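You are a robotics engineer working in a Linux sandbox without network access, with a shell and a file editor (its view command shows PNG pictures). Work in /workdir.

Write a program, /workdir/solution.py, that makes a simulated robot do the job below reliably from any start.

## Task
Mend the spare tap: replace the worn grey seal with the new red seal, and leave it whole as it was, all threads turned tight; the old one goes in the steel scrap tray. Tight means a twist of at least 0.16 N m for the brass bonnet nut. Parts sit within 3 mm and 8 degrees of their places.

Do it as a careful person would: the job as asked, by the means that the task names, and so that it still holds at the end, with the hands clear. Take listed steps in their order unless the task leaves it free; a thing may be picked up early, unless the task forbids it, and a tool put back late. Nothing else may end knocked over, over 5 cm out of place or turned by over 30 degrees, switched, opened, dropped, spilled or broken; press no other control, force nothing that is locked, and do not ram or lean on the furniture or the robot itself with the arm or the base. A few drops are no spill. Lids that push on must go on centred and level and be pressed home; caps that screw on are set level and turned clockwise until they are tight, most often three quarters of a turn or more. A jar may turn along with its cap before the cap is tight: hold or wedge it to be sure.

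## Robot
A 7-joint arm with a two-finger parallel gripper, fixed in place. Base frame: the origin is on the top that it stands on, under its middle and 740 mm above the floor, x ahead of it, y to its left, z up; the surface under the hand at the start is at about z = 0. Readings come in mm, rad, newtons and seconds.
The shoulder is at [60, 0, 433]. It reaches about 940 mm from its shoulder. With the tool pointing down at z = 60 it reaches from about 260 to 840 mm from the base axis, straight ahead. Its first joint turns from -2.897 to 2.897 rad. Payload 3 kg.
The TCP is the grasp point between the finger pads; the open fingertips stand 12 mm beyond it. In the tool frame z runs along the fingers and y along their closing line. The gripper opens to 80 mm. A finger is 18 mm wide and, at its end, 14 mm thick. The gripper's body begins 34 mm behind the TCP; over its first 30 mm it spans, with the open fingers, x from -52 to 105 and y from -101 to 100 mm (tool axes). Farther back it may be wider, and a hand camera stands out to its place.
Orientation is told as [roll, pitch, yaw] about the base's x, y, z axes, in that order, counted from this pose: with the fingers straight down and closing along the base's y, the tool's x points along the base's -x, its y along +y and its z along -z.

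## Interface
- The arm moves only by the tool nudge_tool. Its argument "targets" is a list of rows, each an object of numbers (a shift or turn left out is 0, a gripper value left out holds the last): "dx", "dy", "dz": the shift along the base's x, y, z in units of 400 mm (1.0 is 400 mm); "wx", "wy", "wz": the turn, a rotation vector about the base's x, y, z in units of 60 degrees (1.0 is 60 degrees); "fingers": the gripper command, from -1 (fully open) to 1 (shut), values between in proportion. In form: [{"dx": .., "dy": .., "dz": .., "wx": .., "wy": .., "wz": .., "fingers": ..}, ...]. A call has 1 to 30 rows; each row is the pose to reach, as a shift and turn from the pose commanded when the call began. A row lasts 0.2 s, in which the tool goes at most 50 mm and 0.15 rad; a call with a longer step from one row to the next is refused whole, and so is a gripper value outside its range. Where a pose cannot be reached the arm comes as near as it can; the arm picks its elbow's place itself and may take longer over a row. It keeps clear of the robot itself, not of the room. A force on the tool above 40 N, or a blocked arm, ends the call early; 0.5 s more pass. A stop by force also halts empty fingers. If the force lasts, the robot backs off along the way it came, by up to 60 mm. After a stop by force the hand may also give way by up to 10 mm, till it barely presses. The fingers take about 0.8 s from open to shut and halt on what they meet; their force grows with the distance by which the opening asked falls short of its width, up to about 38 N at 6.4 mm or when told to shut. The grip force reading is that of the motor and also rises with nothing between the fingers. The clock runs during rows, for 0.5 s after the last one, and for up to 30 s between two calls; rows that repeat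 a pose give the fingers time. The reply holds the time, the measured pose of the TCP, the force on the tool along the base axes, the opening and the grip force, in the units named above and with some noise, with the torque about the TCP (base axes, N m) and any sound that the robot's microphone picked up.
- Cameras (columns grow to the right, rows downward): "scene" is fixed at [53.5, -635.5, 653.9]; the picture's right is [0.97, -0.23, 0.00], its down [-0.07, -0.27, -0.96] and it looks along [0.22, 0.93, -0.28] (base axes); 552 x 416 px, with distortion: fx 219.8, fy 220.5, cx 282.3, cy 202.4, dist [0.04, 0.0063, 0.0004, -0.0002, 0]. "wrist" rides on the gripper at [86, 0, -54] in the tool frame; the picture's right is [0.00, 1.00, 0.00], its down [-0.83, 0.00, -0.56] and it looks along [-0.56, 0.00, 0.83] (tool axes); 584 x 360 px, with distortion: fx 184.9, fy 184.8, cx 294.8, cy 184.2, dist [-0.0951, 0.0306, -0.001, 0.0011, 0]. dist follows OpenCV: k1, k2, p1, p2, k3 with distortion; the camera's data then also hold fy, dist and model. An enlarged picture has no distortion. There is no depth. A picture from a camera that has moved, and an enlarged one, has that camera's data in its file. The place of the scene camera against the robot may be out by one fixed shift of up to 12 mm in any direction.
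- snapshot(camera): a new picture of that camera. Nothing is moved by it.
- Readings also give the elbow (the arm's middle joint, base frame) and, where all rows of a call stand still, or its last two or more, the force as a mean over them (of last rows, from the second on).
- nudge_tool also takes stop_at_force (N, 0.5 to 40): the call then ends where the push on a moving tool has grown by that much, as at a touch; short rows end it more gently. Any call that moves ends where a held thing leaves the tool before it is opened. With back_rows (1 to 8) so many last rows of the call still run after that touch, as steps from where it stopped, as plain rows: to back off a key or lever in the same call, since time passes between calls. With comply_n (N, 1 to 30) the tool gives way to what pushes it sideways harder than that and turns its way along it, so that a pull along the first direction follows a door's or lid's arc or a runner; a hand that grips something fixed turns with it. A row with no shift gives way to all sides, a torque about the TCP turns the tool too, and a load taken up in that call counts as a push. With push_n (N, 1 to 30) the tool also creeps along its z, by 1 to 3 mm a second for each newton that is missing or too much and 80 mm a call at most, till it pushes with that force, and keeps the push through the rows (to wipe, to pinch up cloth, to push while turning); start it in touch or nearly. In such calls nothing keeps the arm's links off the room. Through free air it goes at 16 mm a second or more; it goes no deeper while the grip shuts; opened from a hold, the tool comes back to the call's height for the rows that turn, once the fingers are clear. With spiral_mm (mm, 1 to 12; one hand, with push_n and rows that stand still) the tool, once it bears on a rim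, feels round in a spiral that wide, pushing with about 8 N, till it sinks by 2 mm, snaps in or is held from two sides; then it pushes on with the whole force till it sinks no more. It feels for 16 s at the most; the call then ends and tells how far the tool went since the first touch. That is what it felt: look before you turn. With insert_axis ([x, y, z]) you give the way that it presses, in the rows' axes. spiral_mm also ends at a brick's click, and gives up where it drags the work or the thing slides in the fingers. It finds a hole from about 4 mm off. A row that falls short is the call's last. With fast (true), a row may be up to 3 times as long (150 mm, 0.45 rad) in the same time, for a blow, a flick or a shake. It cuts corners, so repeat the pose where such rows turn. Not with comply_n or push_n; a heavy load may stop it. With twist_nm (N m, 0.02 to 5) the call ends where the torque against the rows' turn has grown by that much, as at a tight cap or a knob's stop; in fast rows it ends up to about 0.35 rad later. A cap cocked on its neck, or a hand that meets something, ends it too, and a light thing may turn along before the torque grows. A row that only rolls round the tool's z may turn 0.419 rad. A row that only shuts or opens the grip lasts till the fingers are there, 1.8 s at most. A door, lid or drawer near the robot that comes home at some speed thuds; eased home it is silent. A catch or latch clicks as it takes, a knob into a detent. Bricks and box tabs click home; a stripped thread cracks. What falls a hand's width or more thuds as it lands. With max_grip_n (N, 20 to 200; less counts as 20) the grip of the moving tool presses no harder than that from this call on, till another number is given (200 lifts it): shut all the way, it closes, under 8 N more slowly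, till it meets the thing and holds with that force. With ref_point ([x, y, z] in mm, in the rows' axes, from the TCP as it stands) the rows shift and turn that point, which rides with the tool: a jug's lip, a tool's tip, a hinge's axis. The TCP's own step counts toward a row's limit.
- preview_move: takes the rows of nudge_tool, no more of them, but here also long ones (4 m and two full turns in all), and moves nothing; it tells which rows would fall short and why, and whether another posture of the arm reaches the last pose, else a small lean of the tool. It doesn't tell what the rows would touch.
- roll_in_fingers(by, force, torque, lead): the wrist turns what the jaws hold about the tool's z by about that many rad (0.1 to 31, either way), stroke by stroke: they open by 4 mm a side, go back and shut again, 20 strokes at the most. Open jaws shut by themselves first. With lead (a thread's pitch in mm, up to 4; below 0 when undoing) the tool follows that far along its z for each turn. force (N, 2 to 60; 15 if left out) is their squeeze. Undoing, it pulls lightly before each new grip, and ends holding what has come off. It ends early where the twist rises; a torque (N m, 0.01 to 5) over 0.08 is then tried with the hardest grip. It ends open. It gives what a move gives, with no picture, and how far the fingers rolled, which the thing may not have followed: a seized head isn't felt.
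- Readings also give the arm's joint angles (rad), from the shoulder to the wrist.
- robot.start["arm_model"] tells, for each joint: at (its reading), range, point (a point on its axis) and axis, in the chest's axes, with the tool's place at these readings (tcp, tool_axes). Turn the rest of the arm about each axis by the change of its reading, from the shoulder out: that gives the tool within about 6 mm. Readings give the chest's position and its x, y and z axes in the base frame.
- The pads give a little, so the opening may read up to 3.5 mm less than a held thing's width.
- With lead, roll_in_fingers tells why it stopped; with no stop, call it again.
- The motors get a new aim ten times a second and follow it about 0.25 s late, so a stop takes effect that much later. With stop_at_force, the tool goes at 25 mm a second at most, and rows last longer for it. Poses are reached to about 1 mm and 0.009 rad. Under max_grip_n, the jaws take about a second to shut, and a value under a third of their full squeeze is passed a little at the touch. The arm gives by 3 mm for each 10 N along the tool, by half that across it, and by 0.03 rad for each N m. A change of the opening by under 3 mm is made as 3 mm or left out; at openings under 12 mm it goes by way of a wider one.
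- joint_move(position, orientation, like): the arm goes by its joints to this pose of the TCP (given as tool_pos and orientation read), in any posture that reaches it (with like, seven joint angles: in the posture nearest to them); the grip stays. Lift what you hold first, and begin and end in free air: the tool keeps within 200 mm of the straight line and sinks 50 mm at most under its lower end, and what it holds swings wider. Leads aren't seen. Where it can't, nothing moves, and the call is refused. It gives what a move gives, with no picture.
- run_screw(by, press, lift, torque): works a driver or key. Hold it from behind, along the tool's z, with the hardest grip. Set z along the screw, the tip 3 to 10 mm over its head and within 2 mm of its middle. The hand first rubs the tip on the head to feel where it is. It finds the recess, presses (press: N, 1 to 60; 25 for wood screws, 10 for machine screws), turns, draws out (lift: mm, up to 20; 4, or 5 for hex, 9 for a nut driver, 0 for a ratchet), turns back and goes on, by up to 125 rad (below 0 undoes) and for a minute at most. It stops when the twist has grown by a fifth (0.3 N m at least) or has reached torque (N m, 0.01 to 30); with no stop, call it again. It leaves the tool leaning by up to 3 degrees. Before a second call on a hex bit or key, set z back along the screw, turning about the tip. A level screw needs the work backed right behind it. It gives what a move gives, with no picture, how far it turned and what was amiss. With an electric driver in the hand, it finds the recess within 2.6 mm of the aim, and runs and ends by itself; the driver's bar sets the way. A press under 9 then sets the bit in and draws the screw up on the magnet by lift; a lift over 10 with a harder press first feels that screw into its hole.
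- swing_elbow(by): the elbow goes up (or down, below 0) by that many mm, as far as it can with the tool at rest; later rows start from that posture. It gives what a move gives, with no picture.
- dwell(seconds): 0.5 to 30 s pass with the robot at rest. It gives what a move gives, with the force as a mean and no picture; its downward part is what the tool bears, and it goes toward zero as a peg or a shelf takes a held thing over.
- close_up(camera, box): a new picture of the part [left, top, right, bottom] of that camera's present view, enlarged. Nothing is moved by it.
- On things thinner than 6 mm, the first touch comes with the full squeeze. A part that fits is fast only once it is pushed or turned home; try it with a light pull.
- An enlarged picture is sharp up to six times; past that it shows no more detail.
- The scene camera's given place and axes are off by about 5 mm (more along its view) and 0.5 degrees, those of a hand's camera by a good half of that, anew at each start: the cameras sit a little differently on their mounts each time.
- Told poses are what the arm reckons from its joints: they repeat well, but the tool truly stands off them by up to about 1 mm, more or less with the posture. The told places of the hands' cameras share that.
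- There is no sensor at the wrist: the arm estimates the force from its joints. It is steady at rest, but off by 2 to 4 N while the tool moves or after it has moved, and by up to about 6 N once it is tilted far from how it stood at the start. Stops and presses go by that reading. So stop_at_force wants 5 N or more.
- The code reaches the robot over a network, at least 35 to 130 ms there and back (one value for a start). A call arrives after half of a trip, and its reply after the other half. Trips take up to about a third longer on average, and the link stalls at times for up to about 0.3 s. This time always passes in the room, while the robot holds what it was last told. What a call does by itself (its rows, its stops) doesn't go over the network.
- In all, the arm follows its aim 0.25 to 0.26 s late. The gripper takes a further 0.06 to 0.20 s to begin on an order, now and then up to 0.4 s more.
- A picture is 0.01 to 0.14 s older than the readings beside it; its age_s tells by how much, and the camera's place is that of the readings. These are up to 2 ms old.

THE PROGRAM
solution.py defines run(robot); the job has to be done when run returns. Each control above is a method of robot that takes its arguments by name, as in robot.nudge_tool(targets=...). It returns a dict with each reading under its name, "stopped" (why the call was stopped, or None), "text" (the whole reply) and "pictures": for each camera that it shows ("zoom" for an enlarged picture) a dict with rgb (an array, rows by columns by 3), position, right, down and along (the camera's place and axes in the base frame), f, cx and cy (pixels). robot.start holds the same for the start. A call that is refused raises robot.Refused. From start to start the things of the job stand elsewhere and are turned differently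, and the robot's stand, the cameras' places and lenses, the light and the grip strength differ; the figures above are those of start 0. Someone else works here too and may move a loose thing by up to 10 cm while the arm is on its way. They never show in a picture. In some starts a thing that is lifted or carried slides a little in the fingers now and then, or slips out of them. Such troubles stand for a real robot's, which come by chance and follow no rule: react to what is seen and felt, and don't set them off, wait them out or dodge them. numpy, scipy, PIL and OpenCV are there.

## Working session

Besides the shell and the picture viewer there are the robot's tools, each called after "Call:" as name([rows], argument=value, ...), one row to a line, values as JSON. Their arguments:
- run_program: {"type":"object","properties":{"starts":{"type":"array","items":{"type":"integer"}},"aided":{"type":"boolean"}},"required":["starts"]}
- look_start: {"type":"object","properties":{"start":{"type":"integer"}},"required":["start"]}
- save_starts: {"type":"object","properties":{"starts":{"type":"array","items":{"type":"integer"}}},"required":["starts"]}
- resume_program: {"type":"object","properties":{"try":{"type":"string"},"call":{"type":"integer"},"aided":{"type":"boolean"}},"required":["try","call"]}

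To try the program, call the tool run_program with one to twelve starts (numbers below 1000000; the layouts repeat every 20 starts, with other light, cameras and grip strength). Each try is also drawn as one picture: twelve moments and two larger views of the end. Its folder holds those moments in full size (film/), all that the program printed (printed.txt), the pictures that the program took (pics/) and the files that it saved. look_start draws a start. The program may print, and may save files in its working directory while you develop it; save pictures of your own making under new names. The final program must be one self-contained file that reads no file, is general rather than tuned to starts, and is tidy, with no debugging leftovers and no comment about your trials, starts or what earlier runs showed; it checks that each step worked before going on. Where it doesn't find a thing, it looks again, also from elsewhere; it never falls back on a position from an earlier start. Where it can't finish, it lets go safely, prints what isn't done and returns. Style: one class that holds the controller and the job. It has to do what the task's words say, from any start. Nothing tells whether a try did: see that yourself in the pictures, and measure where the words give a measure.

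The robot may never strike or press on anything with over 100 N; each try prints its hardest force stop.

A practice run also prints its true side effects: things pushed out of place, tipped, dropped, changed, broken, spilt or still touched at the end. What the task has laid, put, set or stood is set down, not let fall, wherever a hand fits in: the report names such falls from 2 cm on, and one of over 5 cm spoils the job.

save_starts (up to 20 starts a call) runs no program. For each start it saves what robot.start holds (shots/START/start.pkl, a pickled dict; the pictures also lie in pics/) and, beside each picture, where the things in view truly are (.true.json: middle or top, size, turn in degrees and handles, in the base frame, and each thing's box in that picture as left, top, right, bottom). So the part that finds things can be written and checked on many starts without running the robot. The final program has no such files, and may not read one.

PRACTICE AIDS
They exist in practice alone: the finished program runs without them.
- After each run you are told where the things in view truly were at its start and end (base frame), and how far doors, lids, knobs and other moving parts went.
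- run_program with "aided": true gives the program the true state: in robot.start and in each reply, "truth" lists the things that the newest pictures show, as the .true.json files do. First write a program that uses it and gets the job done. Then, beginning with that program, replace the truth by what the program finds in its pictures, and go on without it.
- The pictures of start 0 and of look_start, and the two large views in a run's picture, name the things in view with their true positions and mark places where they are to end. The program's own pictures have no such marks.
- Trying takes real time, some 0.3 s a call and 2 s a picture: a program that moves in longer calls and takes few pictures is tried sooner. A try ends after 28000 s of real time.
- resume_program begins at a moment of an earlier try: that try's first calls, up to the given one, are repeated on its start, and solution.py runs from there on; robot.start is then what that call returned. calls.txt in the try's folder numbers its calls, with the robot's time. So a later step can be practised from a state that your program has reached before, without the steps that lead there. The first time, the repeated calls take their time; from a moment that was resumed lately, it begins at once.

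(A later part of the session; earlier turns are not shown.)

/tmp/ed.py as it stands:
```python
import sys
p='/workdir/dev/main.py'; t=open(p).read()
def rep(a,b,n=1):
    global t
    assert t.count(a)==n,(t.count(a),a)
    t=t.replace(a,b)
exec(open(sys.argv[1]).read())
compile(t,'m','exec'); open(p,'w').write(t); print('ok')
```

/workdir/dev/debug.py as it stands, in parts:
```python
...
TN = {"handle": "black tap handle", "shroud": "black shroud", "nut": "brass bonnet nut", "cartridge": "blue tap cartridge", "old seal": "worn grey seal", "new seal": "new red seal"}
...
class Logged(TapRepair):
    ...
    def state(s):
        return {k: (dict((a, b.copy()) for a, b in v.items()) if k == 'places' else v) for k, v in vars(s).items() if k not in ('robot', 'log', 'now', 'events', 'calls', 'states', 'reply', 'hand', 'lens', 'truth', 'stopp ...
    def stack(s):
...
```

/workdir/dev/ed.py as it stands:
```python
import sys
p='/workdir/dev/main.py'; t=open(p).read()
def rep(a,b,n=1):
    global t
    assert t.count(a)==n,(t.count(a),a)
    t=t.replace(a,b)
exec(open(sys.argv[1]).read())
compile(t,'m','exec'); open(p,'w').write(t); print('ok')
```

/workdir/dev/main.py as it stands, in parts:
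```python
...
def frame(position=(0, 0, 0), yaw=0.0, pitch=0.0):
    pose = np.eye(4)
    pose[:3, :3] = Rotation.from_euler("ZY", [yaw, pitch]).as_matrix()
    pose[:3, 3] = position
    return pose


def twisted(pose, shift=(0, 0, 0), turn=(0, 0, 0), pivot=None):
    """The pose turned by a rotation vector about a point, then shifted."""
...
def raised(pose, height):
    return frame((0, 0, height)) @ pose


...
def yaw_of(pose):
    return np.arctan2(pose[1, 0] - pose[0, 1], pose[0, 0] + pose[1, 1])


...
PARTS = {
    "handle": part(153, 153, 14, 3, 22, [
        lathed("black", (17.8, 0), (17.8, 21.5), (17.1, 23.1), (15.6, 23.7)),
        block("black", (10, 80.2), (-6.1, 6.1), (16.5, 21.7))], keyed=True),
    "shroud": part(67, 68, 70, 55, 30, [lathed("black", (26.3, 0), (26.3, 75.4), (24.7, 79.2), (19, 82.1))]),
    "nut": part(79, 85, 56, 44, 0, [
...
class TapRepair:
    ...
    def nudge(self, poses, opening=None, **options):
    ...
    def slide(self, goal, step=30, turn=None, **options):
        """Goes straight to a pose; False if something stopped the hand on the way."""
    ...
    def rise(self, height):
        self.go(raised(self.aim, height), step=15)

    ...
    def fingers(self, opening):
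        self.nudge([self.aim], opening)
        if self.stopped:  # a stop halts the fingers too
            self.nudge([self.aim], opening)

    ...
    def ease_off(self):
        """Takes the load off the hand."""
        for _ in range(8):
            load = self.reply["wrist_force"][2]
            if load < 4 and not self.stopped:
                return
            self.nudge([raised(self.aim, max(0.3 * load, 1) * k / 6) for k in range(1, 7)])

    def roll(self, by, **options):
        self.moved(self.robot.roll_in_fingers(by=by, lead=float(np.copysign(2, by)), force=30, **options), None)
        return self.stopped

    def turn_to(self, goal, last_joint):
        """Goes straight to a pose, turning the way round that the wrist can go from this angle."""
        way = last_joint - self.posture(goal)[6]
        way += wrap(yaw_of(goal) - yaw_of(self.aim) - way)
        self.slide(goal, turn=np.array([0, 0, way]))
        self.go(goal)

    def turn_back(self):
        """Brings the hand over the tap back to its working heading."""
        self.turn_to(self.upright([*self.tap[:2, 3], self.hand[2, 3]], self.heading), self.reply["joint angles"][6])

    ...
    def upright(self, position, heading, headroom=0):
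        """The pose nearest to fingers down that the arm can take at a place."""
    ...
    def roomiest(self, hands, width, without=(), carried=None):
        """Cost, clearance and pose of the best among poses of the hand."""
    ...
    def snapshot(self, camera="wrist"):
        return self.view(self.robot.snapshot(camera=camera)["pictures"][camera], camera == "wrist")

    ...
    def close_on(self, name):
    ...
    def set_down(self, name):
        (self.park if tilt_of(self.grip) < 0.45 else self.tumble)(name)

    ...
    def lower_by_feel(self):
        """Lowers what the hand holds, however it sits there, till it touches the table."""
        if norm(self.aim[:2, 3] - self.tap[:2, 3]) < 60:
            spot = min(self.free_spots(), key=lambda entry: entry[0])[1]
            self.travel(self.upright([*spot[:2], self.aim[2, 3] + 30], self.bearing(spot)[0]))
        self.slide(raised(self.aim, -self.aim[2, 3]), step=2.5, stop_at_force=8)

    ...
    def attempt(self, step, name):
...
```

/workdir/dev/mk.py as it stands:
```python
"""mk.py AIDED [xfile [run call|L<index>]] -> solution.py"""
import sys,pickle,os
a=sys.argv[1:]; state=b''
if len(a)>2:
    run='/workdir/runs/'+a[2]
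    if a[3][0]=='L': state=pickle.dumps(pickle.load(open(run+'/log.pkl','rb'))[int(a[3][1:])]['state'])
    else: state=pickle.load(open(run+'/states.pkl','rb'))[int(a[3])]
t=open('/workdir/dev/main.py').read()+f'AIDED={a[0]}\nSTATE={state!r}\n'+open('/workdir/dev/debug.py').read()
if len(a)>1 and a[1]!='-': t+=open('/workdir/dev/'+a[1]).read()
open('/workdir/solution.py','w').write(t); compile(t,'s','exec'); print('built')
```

```bash
cd /workdir; cat > dev/xt.py <<'EOF'

class X(Aided):
    def say(s, tag):
        s.snapshot(); t = s.truth
        print('EVENT', tag, s.reply['tool_pos'], s.reply['wrist_force'], s.reply['torque'], s.reply['width'], s.stopped, [(t[TN[n]]['centre'], t[TN[n]]['yaw'], t[TN[n]]['tilt']) for n in ('nut',) if TN[n] in t])
    def run(s):
        s.turn_back(); s.say('back')
        s.fingers(0); s.say('shut')
        for k in range(4):
            s.slide(twisted(s.aim, turn=(0, 0, 0.03))); s.say('ccw')
        for k in range(4):
            s.slide(twisted(s.aim, turn=(0, 0, -0.15))); s.say('cw')
        s.slide(raised(s.aim, 2), step=0.5); s.say('pull')
        for k in range(6):
            s.slide(twisted(s.aim, turn=(0, 0, 0.12))); s.say('ccw')
EOF
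python3 dev/mk.py 1 xt.py 061_start189 133
```

```text
built
```

Call:
resume_program(try="061_start189", call=133, aided=true)

```text
start 189: the program ran to its end; ended at 345 s after 37 calls; force stops 0; side effects: tr bonnet is still touched; picture: runs/063_start189/film.png
truly, at the start (base frame, mm): new red seal middle [352.0, -221.0, 5.0], turned 173.0 degrees; black tap handle middle [499.0, -250.0, 163.0], turned -115.0 degrees; black shroud middle [470.0, -237.0, 109.0], turned -115.0 degrees; scrap top [402.0, -92.0, 4.0], turned -30.0 degrees; leaflet middle [599.0, -19.0, 133.0], turned -50.0 degrees; steel scrap tray middle [402.0, -92.0, 11.0], turned -30.0 degrees
truly, at the end (base frame, mm): new red seal middle [352.0, -221.0, 5.0], turned 173.0 degrees; blue tap cartridge middle [468.0, -236.0, 134.0], turned -115.0 degrees; black tap handle middle [449.0, -433.0, 12.0], turned -115.0 degrees; brass bonnet nut middle [471.0, -237.0, 117.0], turned -105.0 degrees; black shroud middle [316.0, -346.0, 41.0], turned -114.0 degrees; scrap top [402.0, -92.0, 4.0], turned -30.0 degrees; steel scrap tray middle [402.0, -92.0, 11.0], turned -30.0 degrees; leaflet middle [599.0, -19.0, 133.0], turned -50.0 degrees
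EVENT back [470.5, -236.7, 143.8] [-1.6, 2.2, -2.7] [-0.28, -0.14, -0.01] 67.5  [([470.0, -237.0, 116.0], -117.0, 0)]
EVENT shut [470.4, -236.5, 143.7] [-1.3, 0.6, -2.1] [-0.29, -0.32, -0.04] 44.7  [([470.0, -237.0, 116.0], -117.0, 0)]
EVENT ccw [470.4, -236.5, 143.7] [-1.2, 1.0, -1.9] [-0.23, -0.15, 0.02] 44.7  [([470.0, -237.0, 116.0], -116.0, 0)]
EVENT ccw [470.4, -236.6, 143.7] [-1.1, 0.8, -1.6] [-0.13, -0.22, -0.09] 44.7  [([470.0, -237.0, 116.0], -114.0, 0)]
EVENT ccw [470.4, -236.6, 143.7] [-1.9, 0.4, -1.5] [0.08, -0.32, 0.09] 44.7  [([470.0, -237.0, 116.0], -112.0, 0)]
EVENT ccw [470.2, -236.5, 143.8] [-3.1, 1.6, -2.3] [-0.23, -0.24, -0.32] 44.7  [([470.0, -237.0, 116.0], -112.0, 0)]
EVENT cw [470.2, -236.5, 143.7] [-1.1, 1.2, -1.6] [-0.11, -0.16, -0.07] 44.5  [([470.0, -237.0, 116.0], -120.0, 0)]
EVENT cw [470.3, -236.4, 143.7] [-1.6, 0.4, -1.3] [-0.09, -0.25, -0.13] 44.5  [([470.0, -237.0, 116.0], -129.0, 0)]
EVENT cw [470.3, -236.4, 143.6] [-2.0, 2.3, -1.4] [-0.04, -0.17, 0.07] 44.5  [([470.0, -237.0, 116.0], -137.0, 0)]
EVENT cw [470.3, -236.3, 143.6] [-2.3, 2.5, -0.3] [0.07, -0.24, 0.01] 44.5  [([470.0, -237.0, 116.0], -146.0, 0)]
EVENT pull [470.3, -236.3, 143.6] [-1.0, 2.2, -5.0] [0.07, -0.26, -0.01] 44.5  [([470.0, -237.0, 116.0], -146.0, 0)]
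EVENT ccw [470.3, -236.4, 143.6] [-1.7, 3.6, -4.1] [-0.17, -0.27, -0.01] 44.5  [([470.0, -237.0, 116.0], -139.0, 0)]
EVENT ccw [470.3, -236.4, 143.7] [-1.2, 3.7, -5.3] [-0.14, -0.29, 0.05] 44.5  [([470.0, -237.0, 116.0], -132.0, 0)]
EVENT ccw [470.2, -236.4, 143.7] [-3.2, 3.9, -6.6] [-0.33, -0.27, -0.06] 44.5  [([470.0, -237.0, 116.0], -125.0, 0)]
EVENT ccw [470.2, -236.5, 143.8] [-2.8, 0.9, -7.6] [-0.26, -0.36, 0.05] 44.5  [([470.0, -237.0, 116.0], -118.0, 0)]
EVENT ccw [470.2, -236.8, 145.4] [-1.7, 1.5, -3.2] [-0.14, -0.25, 0.01] 44.5  [([471.0, -237.0, 118.0], -111.0, 0)]
EVENT ccw [470.5, -236.6, 144.9] [-1.9, 1.1, -2.3] [-0.21, -0.24, -0.11] 44.5  [([471.0, -237.0, 117.0], -105.0, 0)]
cpu 0
```

```bash
cd /workdir; cat > /tmp/e.py <<'EOF'
rep('''        for _ in range(10):
            if "come off" in self.roll(-2 * np.pi):
                self.nut_undone = True
                self.places["nut"] = frame([*self.tap[:2, 3], self.hand[2, 3] - PARTS["nut"].grasp], yaw_of(self.hand))
                self.close_on("nut")
                self.rise(6)
                self.turn_back()
                return
            self.turn_back()
        raise RuntimeError("the nut does not come undone")
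''','''        spec = PARTS["nut"]
        for _ in range(10):
            if "come off" in self.roll(-2 * np.pi) or self.stopped and self.draw_off():
                self.nut_undone = True
                self.places["nut"] = frame([*self.tap[:2, 3], self.hand[2, 3] - spec.grasp], yaw_of(self.hand))
                self.close_on("nut")
                self.rise(6)
                self.turn_back()
                return
            self.fingers(spec.opening)
            self.turn_back(spec.rest + spec.grasp)
        raise RuntimeError("the nut does not come undone")

    def draw_off(self):
        """Turns the nut a little further under a light pull; whether that takes it over the end of its thread."""
        self.turn_back(PARTS["nut"].rest + PARTS["nut"].grasp)
        self.fingers(0)
        height = self.hand[2, 3]
        self.slide(raised(self.aim, 4), step=0.5)
        self.nudge([twisted(self.aim, turn=(0, 0, 0.03 * k)) for k in range(1, 16)], twist_nm=0.5)
        return self.hand[2, 3] > height + 2 and self.reply["width"] > 2 * PARTS["nut"].radius - 9
''')
rep('''    def turn_back(self):
        """Brings the hand over the tap back to its working heading."""
        self.turn_to(self.upright([*self.tap[:2, 3], self.hand[2, 3]], self.heading), self.reply["joint angles"][6])
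''','''    def turn_back(self, highest=np.inf):
        """Brings the hand over the tap back to its working heading."""
        goal = self.upright([*self.tap[:2, 3], min(self.hand[2, 3], highest)], self.heading)
        self.turn_to(goal, self.reply["joint angles"][6])
''')
EOF
python3 dev/ed.py /tmp/e.py; cat > dev/xt.py <<'EOF'

class X(Aided):
    first = True
    def reach_for(s, name):
        if not s.first: super().reach_for(name)
        s.first = False
    def run(s):
        s.attempt(s.take_off, 'nut'); s.attempt(s.put_on, 'nut'); s.attempt(s.take_off, 'nut')
EOF
python3 dev/mk.py 1 xt.py 061_start189 132
```

```text
ok
built
```

Call:
resume_program(try="061_start189", call=132, aided=true)

```text
start 189: the program ran to its end; ended at 666 s after 95 calls; force stops 1, the hardest at 40 N; side effects: none; picture: runs/064_start189/film.png
truly, at the start (base frame, mm): new red seal middle [352.0, -221.0, 5.0], turned 173.0 degrees; black tap handle middle [499.0, -250.0, 163.0], turned -115.0 degrees; black shroud middle [470.0, -237.0, 109.0], turned -115.0 degrees; scrap top [402.0, -92.0, 4.0], turned -30.0 degrees; leaflet middle [599.0, -19.0, 133.0], turned -50.0 degrees; steel scrap tray middle [402.0, -92.0, 11.0], turned -30.0 degrees
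truly, at the end (base frame, mm): new red seal middle [352.0, -221.0, 5.0], turned 173.0 degrees; blue tap cartridge middle [468.0, -236.0, 134.0], turned -115.0 degrees; black tap handle middle [449.0, -433.0, 12.0], turned -115.0 degrees; brass bonnet nut middle [541.0, -493.0, 31.0], turned 96.0 degrees; black shroud middle [316.0, -346.0, 41.0], turned -114.0 degrees; worn grey seal middle [470.0, -237.0, 97.0], turned -115.0 degrees; scrap top [402.0, -92.0, 4.0], turned -30.0 degrees; steel scrap tray middle [402.0, -92.0, 11.0], turned -30.0 degrees
cpu 2
```

```bash
cd /workdir; grep -E "roll|draw_off|fit" runs/064_start189/trace.txt | cut -c1-250 | sed 's#take_off/move_aside/##' | head -50
```

```text
#1 322 pick/unscrew/roll [470.3, -236.7, 144.1] F [-2.1, 0.0, -0.9] w 67.5 0.1 q [0.22, -0.31, -1.49] fingers rolled: -4.119 strokes: 5 stopped: it turns too hard, or the strokes slip, at about 0.67 N m
#2 326 pick/unscrew/draw_off/turn_back/turn_to/slide [470.7, -236.6, 141.0] F [-2.5, 1.3, -1.0] w 67.5 0.1 q [-0.07, 0.1, -0.16]
#3 327 pick/unscrew/draw_off/turn_back/turn_to/go/slide [470.7, -236.6, 141.1] F [-2.0, 0.2, -0.3] w 67.5 0.1 q [-0.07, 0.09, -0.15]
#4 329 pick/unscrew/draw_off/fingers [470.7, -236.6, 141.1] F [-2.0, -0.1, 0.1] w 44.8 30.7 q [-0.07, 0.09, -0.16]
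#5 331 pick/unscrew/draw_off/slide [471.1, -236.4, 144.5] F [-2.8, 1.1, -2.7] w 44.8 30.1 q [-0.08, 0.09, -0.15]
#6 335 pick/unscrew/draw_off [470.8, -236.0, 144.8] F [-2.4, 0.6, -4.6] w 44.8 29.6 q [0.01, -0.02, -0.52]
   fit nut match 0.92 at [470.6, -235.8, 178.1] rel [-0.5, -0.0, -56.1] rot [0.0, 0.0] | err [-0.4, 0.0, 0.5] yaw -0.8 truetilt 0
   fit nut match 0.94 at [540.6, -493.3, 14.3] rel [-0.1, -0.4, -56.1] rot [0.0, 0.0] | err [0.7, 0.0, -0.3] yaw -0.8 truetilt 0
   fit nut match 0.98 at [539.7, -492.3, 0.0] rel [-0.2, -0.9, -98.2] rot [0.0, 0.0] | err [-0.6, 0.5, 0.4] yaw -0.8 truetilt 0
   fit nut match 0.98 at [540.1, -492.8, 0.0] rel [0.5, -0.3, -98.6] rot [0.0, 0.1] | err [-0.0, 0.2, 0.4] yaw -0.8 truetilt 0
   fit nut match 0.94 at [539.8, -493.4, 14.0] rel [0.4, -0.5, -56.3] rot [0.0, 0.1] | err [-0.0, -0.5, -0.6] yaw -0.8 truetilt 0
   fit nut match 0.91 at [470.3, -235.9, 178.1] rel [0.1, -0.2, -56.3] rot [0.0, 0.1] | err [0.2, 0.2, -0.5] yaw -0.8 truetilt 0
#40 416 put_on/tighten/roll [470.3, -236.5, 143.3] F [-1.7, 1.2, -0.6] w 67.6 0.0 q [-0.05, 0.07, -0.14] fingers rolled: 6.283 strokes: 4
#43 447 put_on/tighten/roll [470.4, -236.6, 141.2] F [-1.3, 0.7, -1.8] w 67.6 0.1 q [-0.11, 0.1, -0.15] fingers rolled: 6.283 strokes: 4
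#46 478 put_on/tighten/roll [470.6, -236.6, 139.2] F [-2.1, -0.6, -2.3] w 67.6 0.1 q [-0.11, 0.15, -0.18] fingers rolled: 6.283 strokes: 4
#49 496 put_on/tighten/roll [470.4, -236.7, 138.2] F [-3.1, -0.1, 0.6] w 67.3 0.0 q [-0.43, 0.57, 1.2] fingers rolled: 1.885 strokes: 3 stopped: the twist at the wrist rose to the torque asked for
   fit nut match 0.89 at [470.8, -236.6, 79.0] rel [-0.2, 0.0, -124.8] rot [0.2, 0.1] | err [0.6, 0.7, 0.4] yaw 150.2 truetilt 0
   fit nut match 0.89 at [470.8, -236.6, 78.8] rel [0.2, -0.2, -124.9] rot [0.2, 0.0] | err [0.6, 0.7, 0.2] yaw 150.2 truetilt 0
#61 544 pick/unscrew/roll [470.0, -236.3, 137.2] F [-2.3, 0.7, 0.0] w 67.8 0.1 q [0.54, -0.72, -2.71] fingers rolled: -6.283 strokes: 4
#66 578 pick/unscrew/roll [469.8, -236.3, 139.2] F [-0.8, 1.1, 0.8] w 67.8 0.0 q [0.53, -0.69, -2.74] fingers rolled: -6.283 strokes: 3
#71 614 pick/unscrew/roll [470.6, -236.4, 142.4] F [-2.9, 0.8, -1.3] w 67.8 0.0 q [0.51, -0.66, -2.76] fingers rolled: -6.283 strokes: 3
#76 633 pick/unscrew/roll [469.8, -237.1, 145.5] F [-2.4, 1.5, -3.3] w 44.8 29.9 q [0.67, -0.82, -3.53] fingers rolled: -4.014 strokes: 2 stopped: it has come off its thread and is still held
   fit nut match 0.97 at [469.7, -235.7, 178.4] rel [-0.8, -0.2, -56.0] rot [0.1, 0.1] | err [-0.4, 0.1, -0.2] yaw 149.4 truetilt 0
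   fit nut match 0.95 at [540.2, -492.8, 13.8] rel [-0.9, -0.3, -56.0] rot [0.1, 0.1] | err [0.1, 0.2, 0.2] yaw 149.4 truetilt 0
   fit nut match 1.00 at [540.3, -492.6, 0.0] rel [-0.6, -1.1, -98.0] rot [0.1, -0.1] | err [-0.8, 0.1, 0.4] yaw 149.4 truetilt 0
```

```bash
cd /workdir; cat > /tmp/e.py <<'EOF'
rep('''            self.fingers(spec.opening)
            self.turn_back(spec.rest + spec.grasp)
''','''            self.turn_back(spec.rest + spec.grasp)
''')
rep('''        self.turn_back(PARTS["nut"].rest + PARTS["nut"].grasp)
        self.fingers(0)''','''        spec = PARTS["nut"]
        self.turn_back(spec.rest + spec.grasp)
        self.fingers(0)''')
rep('''        return self.hand[2, 3] > height + 2 and self.reply["width"] > 2 * PARTS["nut"].radius - 9
''','''        free = self.hand[2, 3] > height + 2 and self.grips("nut")
        if not free:
            self.fingers(spec.opening)
        return free
''')
rep('''        if self.held and ("left the tool" in self.stopped
                          or reply["width"] < 2 * PARTS[self.held].radius - 9):
            raise LookupError(f"the {self.held} slipped")
''','''        if self.held and ("left the tool" in self.stopped or not self.grips(self.held)):
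            raise LookupError(f"the {self.held} slipped")

    def grips(self, name):
        """Whether the fingers stand far enough apart to have a part between them."""
        return self.reply["width"] > 2 * PARTS[name].radius - 9
''')
rep('''        spec = PARTS[name]
        self.fingers(spec.squeeze)
        if self.reply["width"] < 2 * spec.radius - 9:
''','''        self.fingers(PARTS[name].squeeze)
        if not self.grips(name):
''')
rep('''        spec = PARTS[name]
        if self.held:
            if self.reply["width"] > 2 * spec.radius - 9:
''','''        if self.held:
            if self.grips(name):
''')
rep('''        last = self.places.get(name, self.hand)
        self.fingers(spec.opening)''','''        last = self.places.get(name, self.hand)
        self.fingers(PARTS[name].opening)''')
EOF
python3 dev/ed.py /tmp/e.py; grep -n "radius - 9" dev/main.py; python3 dev/mk.py 1
```

```text
ok
195:        return self.reply["width"] > 2 * PARTS[name].radius - 9
built
```

Call:
run_program(starts=[194,195,196,197,198,199,200,201,202,203,204,205], aided=true)

```text
start 194: the program ran to its end; ended at 657 s after 325 calls; force stops 0; side effects: none; picture: runs/065_start194/film.png
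truly, at the start (base frame, mm): new red seal middle [0.0, -454.0, 5.0], turned 160.0 degrees; black tap handle middle [176.0, -530.0, 163.0], turned -160.0 degrees; black shroud middle [165.0, -500.0, 109.0], turned -160.0 degrees; scrap top [155.0, -240.0, 4.0], turned -90.0 degrees
truly, at the end (base frame, mm): black tap handle middle [175.0, -529.0, 165.0], turned -161.0 degrees; black shroud middle [165.0, -500.0, 109.0], turned -160.0 degrees; leaflet middle [438.0, -353.0, 133.0], turned -100.0 degrees
The tap is mended.
cpu 9

start 195: the program ran to its end; ended at 707 s after 331 calls; force stops 0; side effects: none; picture: runs/065_start195/film.png
truly, at the start (base frame, mm): new red seal middle [165.0, 584.0, 5.0], turned -57.0 degrees; black tap handle middle [126.0, 470.0, 163.0], turned -160.0 degrees; black shroud middle [115.0, 500.0, 109.0], turned -160.0 degrees; scrap top [105.0, 760.0, 4.0], turned -90.0 degrees
truly, at the end (base frame, mm): black tap handle middle [126.0, 471.0, 165.0], turned -160.0 degrees; black shroud middle [115.0, 500.0, 109.0], turned -160.0 degrees; worn grey seal middle [103.0, 760.0, 9.0], turned -165.0 degrees; scrap top [105.0, 760.0, 4.0], turned -90.0 degrees; steel scrap tray middle [105.0, 760.0, 11.0], turned -90.0 degrees; leaflet middle [433.0, 688.0, 133.0], turned -97.0 degrees
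EVENT #162 363s ('the new seal slipped') hand [165.0, 585.0, 17.0] w 25.5 <- put_on/fetch/pick/back_off/slide
The tap is mended.
cpu 9

start 196: the program ran to its end; ended at 721 s after 327 calls; force stops 0; side effects: none; picture: runs/065_start196/film.png
truly, at the start (base frame, mm): new red seal middle [329.0, 532.0, 5.0], turned -102.0 degrees; black tap handle middle [280.0, 385.0, 163.0], turned 155.0 degrees; black shroud middle [293.0, 414.0, 109.0], turned 155.0 degrees; scrap top [470.0, 605.0, 4.0], turned -135.0 degrees
truly, at the end (base frame, mm): black tap handle middle [280.0, 386.0, 165.0], turned 155.0 degrees; black shroud middle [293.0, 414.0, 109.0], turned 155.0 degrees; worn grey seal middle [471.0, 604.0, 9.0], turned 158.0 degrees; scrap top [470.0, 605.0, 4.0], turned -135.0 degrees; leaflet middle [483.0, 196.0, 133.0], turned -152.0 degrees; steel scrap tray middle [470.0, 605.0, 11.0], turned -135.0 degrees
The tap is mended.
cpu 9

start 197: the program ran to its end; ended at 664 s after 333 calls; force stops 0; side effects: none; picture: runs/065_start197/film.png
truly, at the start (base frame, mm): new red seal middle [453.0, -125.0, 5.0], turned -110.0 degrees; black tap handle middle [499.0, -250.0, 163.0], turned -115.0 degrees; black shroud middle [470.0, -237.0, 109.0], turned -115.0 degrees; scrap top [279.0, -60.0, 4.0], turned -45.0 degrees; leaflet middle [643.0, 52.0, 133.0], turned -49.0 degrees; steel scrap tray middle [279.0, -60.0, 11.0], turned -45.0 degrees
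truly, at the end (base frame, mm): black tap handle middle [499.0, -250.0, 165.0], turned -115.0 degrees; black shroud middle [470.0, -237.0, 109.0], turned -114.0 degrees; worn grey seal middle [277.0, -59.0, 9.0], turned -121.0 degrees; scrap top [279.0, -60.0, 4.0], turned -45.0 degrees; steel scrap tray middle [279.0, -60.0, 11.0], turned -45.0 degrees; leaflet middle [643.0, 52.0, 133.0], turned -49.0 degrees
The tap is mended.
cpu 9

start 198: the program ran to its end; ended at 774 s after 368 calls; force stops 0; side effects: none; picture: runs/065_start198/film.png
truly, at the start (base frame, mm): new red seal middle [169.0, -498.0, 5.0], turned -3.0 degrees; black tap handle middle [76.0, -529.0, 163.0], turned -160.0 degrees; black shroud middle [65.0, -500.0, 109.0], turned -160.0 degrees; scrap top [103.0, -324.0, 4.0], turned -177.0 degrees; steel scrap tray middle [103.0, -324.0, 11.0], turned -177.0 degrees; leaflet middle [353.0, -400.0, 133.0], turned -91.0 degrees
truly, at the end (base frame, mm): black tap handle middle [74.0, -530.0, 165.0], turned -163.0 degrees; black shroud middle [65.0, -500.0, 109.0], turned -160.0 degrees; worn grey seal middle [103.0, -326.0, 9.0], turned -140.0 degrees; scrap top [103.0, -324.0, 4.0], turned -177.0 degrees; steel scrap tray middle [103.0, -324.0, 11.0], turned -177.0 degrees; leaflet middle [353.0, -400.0, 133.0], turned -91.0 degrees
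EVENT #43 63s ('the handle is not where it was') hand [-81.0, -378.0, 60.0] w 58.0 <- take_off/move_aside/set_down/park/measure
EVENT recognise handle [-89.0, -382.0, 12.0] 0.94 ([-92.0, -380.0, 12.0], 'yaw', -159, 'tilt', 0) ([-80.0, -410.0, 12.0], -160.0, 0)
EVENT #104 268s ('the nut slipped') hand [64.0, -500.0, 215.0] w 22.0 <- take_off/move_aside/pick/lift_off/go/slide
EVENT #321 698s ('the handle is not where it was') hand [-92.0, -380.0, 60.0] w 57.2 <- put_on/fetch/pick/reach_for/measure
EVENT recognise handle [-104.0, -440.0, 12.0] 0.94 ([-108.0, -439.0, 12.0], 'yaw', -160, 'tilt', 0) ([-97.0, -468.0, 12.0], -160.0, 0)
The tap is mended.
cpu 13

start 199: the program ran to its end; ended at 708 s after 346 calls; force stops 0; side effects: none; picture: runs/065_start199/film.png
truly, at the start (base frame, mm): new red seal middle [111.0, -392.0, 5.0], turned 111.0 degrees; black tap handle middle [176.0, -580.0, 163.0], turned -160.0 degrees; black shroud middle [165.0, -550.0, 109.0], turned -160.0 degrees; scrap top [155.0, -290.0, 4.0], turned -90.0 degrees
truly, at the end (base frame, mm): black tap handle middle [175.0, -580.0, 165.0], turned -160.0 degrees; black shroud middle [165.0, -550.0, 109.0], turned -160.0 degrees; leaflet middle [476.0, -495.0, 133.0], turned -87.0 degrees; steel scrap tray middle [155.0, -290.0, 11.0], turned -90.0 degrees
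EVENT #46 65s ('the handle is not where it was') hand [-15.0, -485.0, 60.0] w 57.4 <- take_off/move_aside/set_down/park/measure
EVENT recognise handle [-22.0, -491.0, 12.0] 0.94 ([-25.0, -490.0, 12.0], 'yaw', -159, 'tilt', 0) ([-13.0, -519.0, 12.0], -160.0, 0)
The tap is mended.
cpu 10

start 200: the program ran to its end; ended at 652 s after 321 calls; force stops 0; side effects: none; picture: runs/065_start200/film.png
truly, at the start (base frame, mm): new red seal middle [391.0, 67.0, 5.0], turned 91.0 degrees; black tap handle middle [579.0, 76.0, 163.0], turned -70.0 degrees; black shroud middle [550.0, 65.0, 109.0], turned -70.0 degrees; scrap top [517.0, -45.0, 4.0], turned 71.0 degrees; leaflet middle [442.0, 249.0, 133.0], turned 0.0 degrees
truly, at the end (base frame, mm): black tap handle middle [579.0, 73.0, 166.0], turned -73.0 degrees; black shroud middle [550.0, 65.0, 109.0], turned -70.0 degrees; worn grey seal middle [515.0, -45.0, 9.0], turned -16.0 degrees; scrap top [517.0, -45.0, 4.0], turned 71.0 degrees; leaflet middle [442.0, 249.0, 133.0], turned 0.0 degrees; steel scrap tray middle [517.0, -45.0, 11.0], turned 71.0 degrees
The tap is mended.
cpu 9

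start 201: the program ran to its end; ended at 840 s after 414 calls; force stops 0; side effects: none; picture: runs/065_start201/film.png
truly, at the start (base frame, mm): new red seal middle [598.0, 388.0, 5.0], turned 68.0 degrees; black tap handle middle [492.0, 244.0, 163.0], turned 155.0 degrees; black shroud middle [506.0, 272.0, 109.0], turned 155.0 degrees; scrap top [682.0, 463.0, 4.0], turned -135.0 degrees; leaflet middle [805.0, 255.0, 133.0], turned -119.0 degrees; steel scrap tray middle [682.0, 463.0, 11.0], turned -135.0 degrees
truly, at the end (base frame, mm): black tap handle middle [493.0, 244.0, 165.0], turned 155.0 degrees; black shroud middle [506.0, 272.0, 109.0], turned 155.0 degrees; worn grey seal middle [685.0, 466.0, 9.0], turned 149.0 degrees; scrap top [682.0, 463.0, 4.0], turned -135.0 degrees; leaflet middle [805.0, 255.0, 133.0], turned -119.0 degrees; steel scrap tray middle [682.0, 463.0, 11.0], turned -135.0 degrees
EVENT #201 402s ('the cartridge slipped') hand [408.0, 229.0, 156.0] w 0.0 <- put_on/travel/jump
EVENT recognise cartridge [395.0, 184.0, 15.0] 0.97 ([389.0, 176.0, 11.0], 'yaw', -94, 'tilt', 90) ([388.0, 175.0, 13.0], -49.0, 90)
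EVENT recognise cartridge [395.0, 182.0, 15.0] 0.93 ([389.0, 175.0, 10.0], 'yaw', -139, 'tilt', 90) ([388.0, 175.0, 13.0], -49.0, 90)
EVENT recognise cartridge [396.0, 111.0, 15.0] 0.9 ([376.0, 145.0, 14.0], 'yaw', -134, 'tilt', 90) ([375.0, 145.0, 13.0], -92.0, 90)
EVENT recognise cartridge [219.0, 403.0, 15.0] 0.96 ([222.0, 411.0, 14.0], 'yaw', -246, 'tilt', 90) ([221.0, 412.0, 13.0], 158.0, 90)
EVENT recognise cartridge [220.0, 405.0, 15.0] 0.94 ([222.0, 412.0, 33.0], 'yaw', 20, 'tilt', 0) ([223.0, 410.0, 33.0], 24.0, 0)
The tap is mended.
cpu 23

start 202: the program ran to its end; ended at 703 s after 350 calls; force stops 0; side effects: none; picture: runs/065_start202/film.png
truly, at the start (base frame, mm): new red seal middle [96.0, -299.0, 5.0], turned 30.0 degrees; black tap handle middle [322.0, -285.0, 163.0], turned -115.0 degrees; black shroud middle [294.0, -272.0, 109.0], turned -115.0 degrees; scrap top [178.0, -176.0, 4.0], turned -91.0 degrees; leaflet middle [377.0, 0.0, 133.0], turned -48.0 degrees
truly, at the end (base frame, mm): black tap handle middle [321.0, -287.0, 165.0], turned -116.0 degrees; black shroud middle [294.0, -272.0, 109.0], turned -140.0 degrees; worn grey seal middle [174.0, -172.0, 9.0], turned -179.0 degrees; scrap top [177.0, -176.0, 4.0], turned -91.0 degrees; steel scrap tray middle [177.0, -176.0, 11.0], turned -91.0 degrees; leaflet middle [377.0, 0.0, 133.0], turned -48.0 degrees
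EVENT #45 61s ('the handle is not where it was') hand [241.0, -454.0, 60.0] w 57.1 <- take_off/move_aside/set_down/park/measure
EVENT recognise handle [242.0, -465.0, 12.0] 0.93 ([238.0, -465.0, 12.0], 'yaw', -115, 'tilt', 0) ([268.0, -478.0, 12.0], -115.0, 0)
EVENT #281 601s ('the shroud slipped') hand [393.0, -490.0, 133.0] w 13.3 <- put_on/travel/go/slide
EVENT recognise shroud [391.0, -482.0, 15.0] 1.0 ([391.0, -488.0, 41.0], 'yaw', -90, 'tilt', 0) ([393.0, -488.0, 41.0], -116.0, 0)
The tap is mended.
cpu 11

start 203: the program ran to its end; ended at 709 s after 348 calls; force stops 0; side effects: none; picture: runs/065_start203/film.png
truly, at the start (base frame, mm): new red seal middle [187.0, -259.0, 5.0], turned 55.0 degrees; black tap handle middle [176.0, -479.0, 163.0], turned -160.0 degrees; black shroud middle [165.0, -450.0, 109.0], turned -160.0 degrees; scrap top [43.0, -341.0, 4.0], turned -96.0 degrees; steel scrap tray middle [43.0, -341.0, 11.0], turned -96.0 degrees
truly, at the end (base frame, mm): black tap handle middle [175.0, -478.0, 165.0], turned -160.0 degrees; black shroud middle [165.0, -450.0, 109.0], turned -160.0 degrees; worn grey seal middle [38.0, -339.0, 9.0], turned -174.0 degrees; scrap top [43.0, -341.0, 4.0], turned -95.0 degrees; steel scrap tray middle [43.0, -341.0, 11.0], turned -95.0 degrees; leaflet middle [476.0, -370.0, 133.0], turned -98.0 degrees
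EVENT #230 440s ('the nut is not where it was') hand [32.0, -680.0, 99.0] w 65.9 <- put_on/fetch/pick/reach_for/measure
EVENT recognise nut [11.0, -785.0, 15.0] 1.0 ([14.0, -776.0, 31.0], 'yaw', -92, 'tilt', 0) ([15.0, -775.0, 31.0], 21.0, 0)
The tap is mended.
cpu 10

start 204: the program ran to its end; ended at 710 s after 334 calls; force stops 0; side effects: none; picture: runs/065_start204/film.png
truly, at the start (base frame, mm): new red seal middle [47.0, -458.0, 5.0], turned -63.0 degrees; black tap handle middle [176.0, -530.0, 163.0], turned -160.0 degrees; black shroud middle [165.0, -500.0, 109.0], turned -160.0 degrees; scrap top [43.0, -337.0, 4.0], turned 101.0 degrees
truly, at the end (base frame, mm): black tap handle middle [175.0, -529.0, 165.0], turned -160.0 degrees; black shroud middle [165.0, -500.0, 109.0], turned -160.0 degrees; steel scrap tray middle [43.0, -337.0, 11.0], turned 101.0 degrees; leaflet middle [459.0, -299.0, 133.0], turned -82.0 degrees
EVENT #158 346s ('the new seal slipped') hand [125.0, -490.0, 136.0] w 24.9 <- put_on/travel/jump
The tap is mended.
cpu 9

start 205: the program ran to its end; ended at 672 s after 332 calls; force stops 1, the hardest at 40 N; side effects: none; picture: runs/065_start205/film.png
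truly, at the start (base frame, mm): new red seal middle [242.0, -183.0, 5.0], turned 176.0 degrees; black tap handle middle [428.0, -321.0, 163.0], turned -115.0 degrees; black shroud middle [400.0, -307.0, 109.0], turned -115.0 degrees; scrap top [309.0, -376.0, 4.0], turned -88.0 degrees
truly, at the end (base frame, mm): black tap handle middle [428.0, -321.0, 165.0], turned -115.0 degrees; black shroud middle [400.0, -307.0, 109.0], turned -115.0 degrees; worn grey seal middle [309.0, -375.0, 9.0], turned -69.0 degrees; scrap top [309.0, -376.0, 4.0], turned -88.0 degrees; steel scrap tray middle [309.0, -376.0, 11.0], turned -88.0 degrees; leaflet middle [407.0, 25.0, 133.0], turned -40.0 degrees
The tap is mended.
cpu 9
```

```bash
cd /workdir; wc -l dev/main.py solution.py; ls runs | tail -3; tail -32 runs/065_start200/trace.txt | cut -c1-200
```

```text
  1582 dev/main.py
  1684 solution.py
  3266 total
065_start203
065_start204
065_start205
#293 613 put_on/fetch/pick/back_off/slide [673.6, -79.8, 28.1] F [-1.6, -0.8, -2.4] w 35.3 35.0 q [0.0, -0.0, -0.47]
   fit handle match 1.00 at [674.3, -79.7, 13.9] rel [0.6, -0.1, -14.2] rot [1.0, -0.0] | err [0.3, -0.3, -0.3] yaw 0.4 truetilt 0
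   fit handle match 1.00 at [674.3, -79.7, 13.9] rel [0.6, -0.1, -14.2] rot [1.0, -0.0] | err [0.3, -0.3, -0.3] yaw 0.4 truetilt 0
#295 617 put_on/travel/go/slide [673.3, -79.9, 192.5] F [-1.8, -1.1, -0.5] w 35.3 35.1 q [0.0, -0.01, -0.46]
#296 619 put_on/travel/jump [616.9, 0.6, 192.3] F [0.2, -1.7, -0.7] w 35.3 35.3 q [0.02, -0.02, -0.32]
#297 620 put_on/travel/jump [549.8, 64.3, 192.8] F [-1.2, -2.3, 0.5] w 35.3 34.5 q [0.0, 0.0, -0.21]
   fit handle match 1.00 at [551.3, 64.7, 178.6] rel [1.6, -0.1, -14.2] rot [0.9, -0.0] | err [0.5, 0.2, -0.6] yaw 0.3 truetilt 0
   fit handle match 1.00 at [551.3, 64.7, 178.6] rel [1.6, -0.1, -14.2] rot [0.9, -0.0] | err [0.5, 0.1, -0.6] yaw 0.3 truetilt 0
#299 622 put_on/go/slide [549.3, 65.2, 192.9] F [-0.9, -3.0, -0.3] w 35.3 35.1 q [0.0, 0.0, -0.2]
#300 624 put_on/lower/slide [548.3, 64.8, 169.9] F [-1.0, -2.2, 0.5] w 35.3 35.0 q [0.0, -0.0, -0.2]
#301 627 put_on/lower/slide [548.8, 64.9, 167.2] F [-1.6, -1.9, 2.4] w 35.3 35.2 q [0.0, -0.0, -0.2] stopped in row 10: the force on the tool changed by as much as was asked
#302 628 put_on/push [548.9, 64.9, 167.2] F [-2.1, -2.1, 4.5] w 35.3 35.5 q [0.0, -0.0, -0.2]
#303 629 put_on/push [549.0, 64.9, 167.2] F [-2.9, -2.2, 6.9] w 35.3 34.9 q [0.0, -0.0, -0.2]
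#304 631 put_on/push [549.1, 64.8, 167.2] F [-2.2, -1.1, 8.7] w 35.3 34.8 q [0.0, -0.0, -0.2]
#305 632 put_on/push [549.2, 64.7, 167.2] F [-3.0, -1.0, 11.2] w 35.3 35.2 q [0.0, -0.0, -0.2]
#306 633 put_on/push [549.1, 64.8, 167.2] F [-2.6, -2.4, 12.9] w 35.3 34.5 q [-0.0, -0.0, -0.19]
#307 635 put_on/push [549.2, 64.8, 167.2] F [-3.3, -2.7, 15.4] w 35.3 35.2 q [-0.0, -0.0, -0.19]
#308 636 put_on/push [549.3, 64.9, 167.2] F [-4.4, -3.0, 17.8] w 35.3 34.9 q [-0.0, -0.0, -0.19]
#309 637 put_on/push [549.3, 64.9, 167.2] F [-3.4, -1.3, 19.6] w 35.3 35.3 q [-0.0, -0.0, -0.19]
#310 639 put_on/push [549.2, 64.8, 167.1] F [-4.1, -1.6, 21.9] w 35.3 35.0 q [-0.0, -0.0, -0.19]
#311 640 put_on/push [549.4, 64.8, 167.1] F [-5.2, -1.7, 24.6] w 35.3 35.4 q [-0.0, -0.0, -0.19]
#312 642 put_on/ease_off [548.7, 64.3, 167.2] F [1.2, -1.5, 5.5] w 35.3 35.5 q [0.0, -0.0, -0.2]
#313 644 put_on/ease_off [547.9, 64.6, 167.2] F [2.2, -2.3, 4.0] w 35.3 34.9 q [0.0, -0.0, -0.2]
#314 645 put_on/ease_off [547.5, 64.0, 166.8] F [2.7, -0.1, 1.0] w 35.3 35.0 q [0.0, -0.0, -0.2]
#315 646 put_on/release/fingers [547.2, 64.0, 167.1] F [0.0, -1.6, 1.9] w 57.2 0.0 q [0.0, -0.0, -0.2]
#316 648 put_on/release/back_off/slide [546.1, 63.8, 213.0] F [-0.9, -0.5, 0.0] w 57.2 0.1 q [0.0, -0.0, -0.2]
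#317 649 put_on/travel/jump [550.1, 64.7, 213.3] F [-2.1, -1.1, 0.8] w 57.2 0.1 q [0.0, -0.0, -0.21]
   fit handle match 0.83 at [550.3, 65.3, 151.1] rel [0.4, 0.5, -62.2] rot [-4.3, 0.0] | err [1.8, 0.9, -4.2] yaw -1.4 truetilt 2
   fit handle match 1.00 at [548.0, 63.2, 154.1] rel [-2.5, -0.7, -59.2] rot [-3.3, 0.0] | err [-1.1, -0.2, -1.1] yaw -0.4 truetilt 2
The tap is mended.
#319 650 withdraw/fingers [550.0, 64.7, 213.2] F [-2.0, -1.0, 0.8] w 77.4 0.2 q [0.0, -0.0, -0.21]
#320 652 withdraw/back_off/slide [550.0, 65.3, 290.6] F [-1.0, -1.3, -0.9] w 77.4 0.1 q [0.01, -0.0, -0.21]
```

View /workdir/runs/065_start200/film.png

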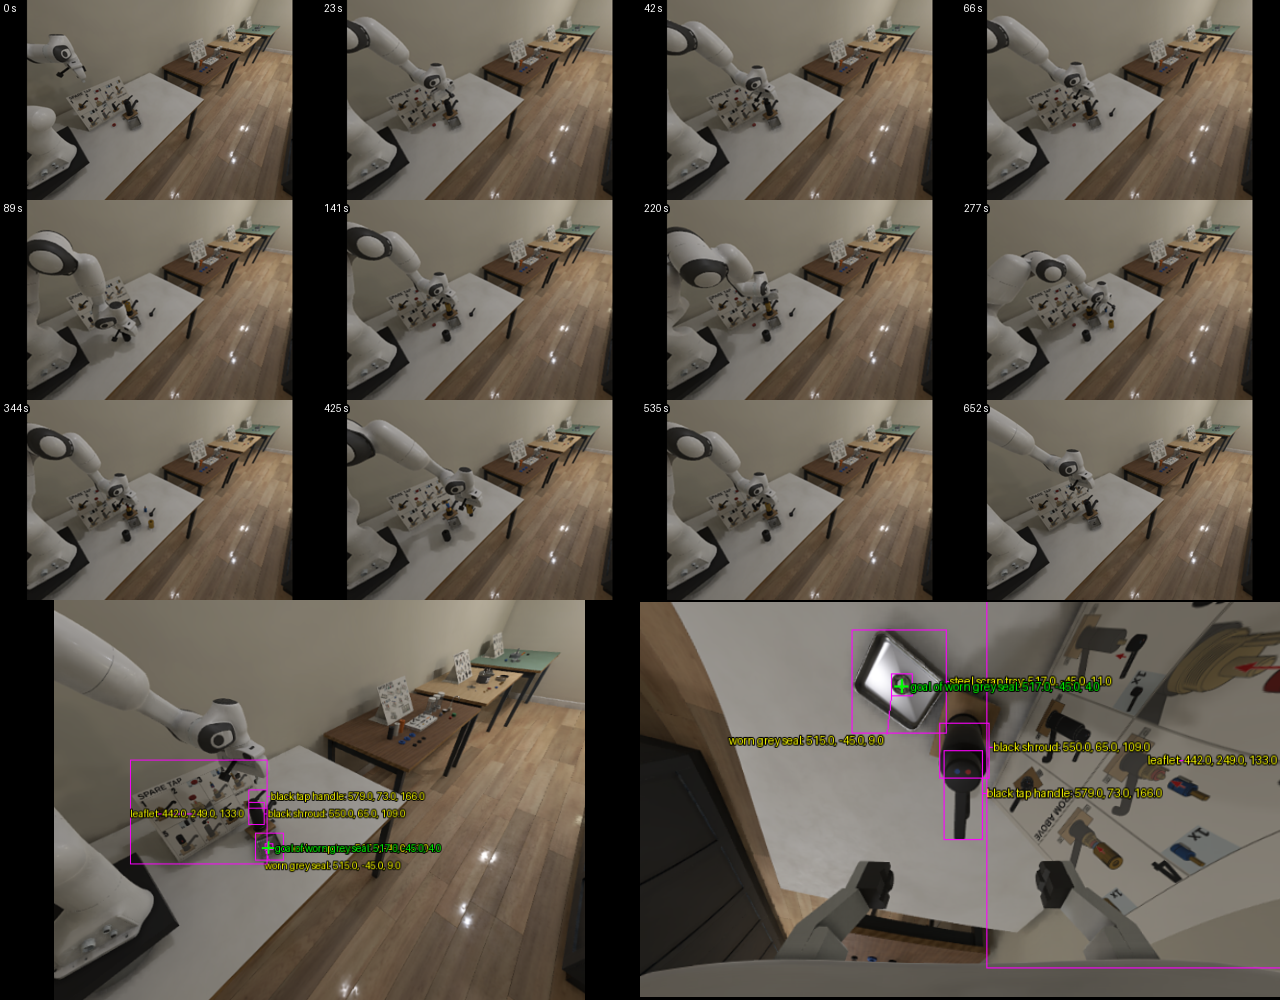

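```bash
cd /workdir; cat runs/05[3-9]*/trace.txt runs/06*/trace.txt | grep -o "heard: .*" | sed 's/ stopped.*//; s/ fingers rolled.*//' | sort | uniq -c | sort -rn | head; cat > /tmp/e.py <<'EOF'
rep('''        self.robot = robot
''','''        self.robot = robot
        self.troubles = LookupError, RuntimeError, ValueError, robot.Refused
''')
rep('''        troubles = LookupError, RuntimeError, self.robot.Refused
        with suppress(*troubles):
            self.ease_off()
            if self.held:
                self.set_down(self.held)
        with suppress(*troubles):
            if self.held:
                self.lower_by_feel()
        with suppress(*troubles):
''','''        with suppress(*self.troubles):
            self.ease_off()
            if self.held:
                self.set_down(self.held)
        with suppress(*self.troubles):
            if self.held:
                self.lower_by_feel()
        with suppress(*self.troubles):
''')
rep('''        except (LookupError, RuntimeError, self.robot.Refused) as trouble:''','''        except self.troubles as trouble:''')
rep('''        return self.roomiest(hands, 80, carried=self.held)[2]
''','''        hand = self.roomiest(hands, 80, carried=self.held)[2]
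        if hand is None:
            raise RuntimeError("a place is out of the arm's reach")
        return hand
''')
EOF
python3 dev/ed.py /tmp/e.py; sed -i "s/'cur', 'matches')}/'cur', 'matches', 'troubles')}/" dev/debug.py; python3 dev/mk.py 1
```

```text
     68 heard: pop
     65 heard: snap
      5 heard: thud
ok
built
```

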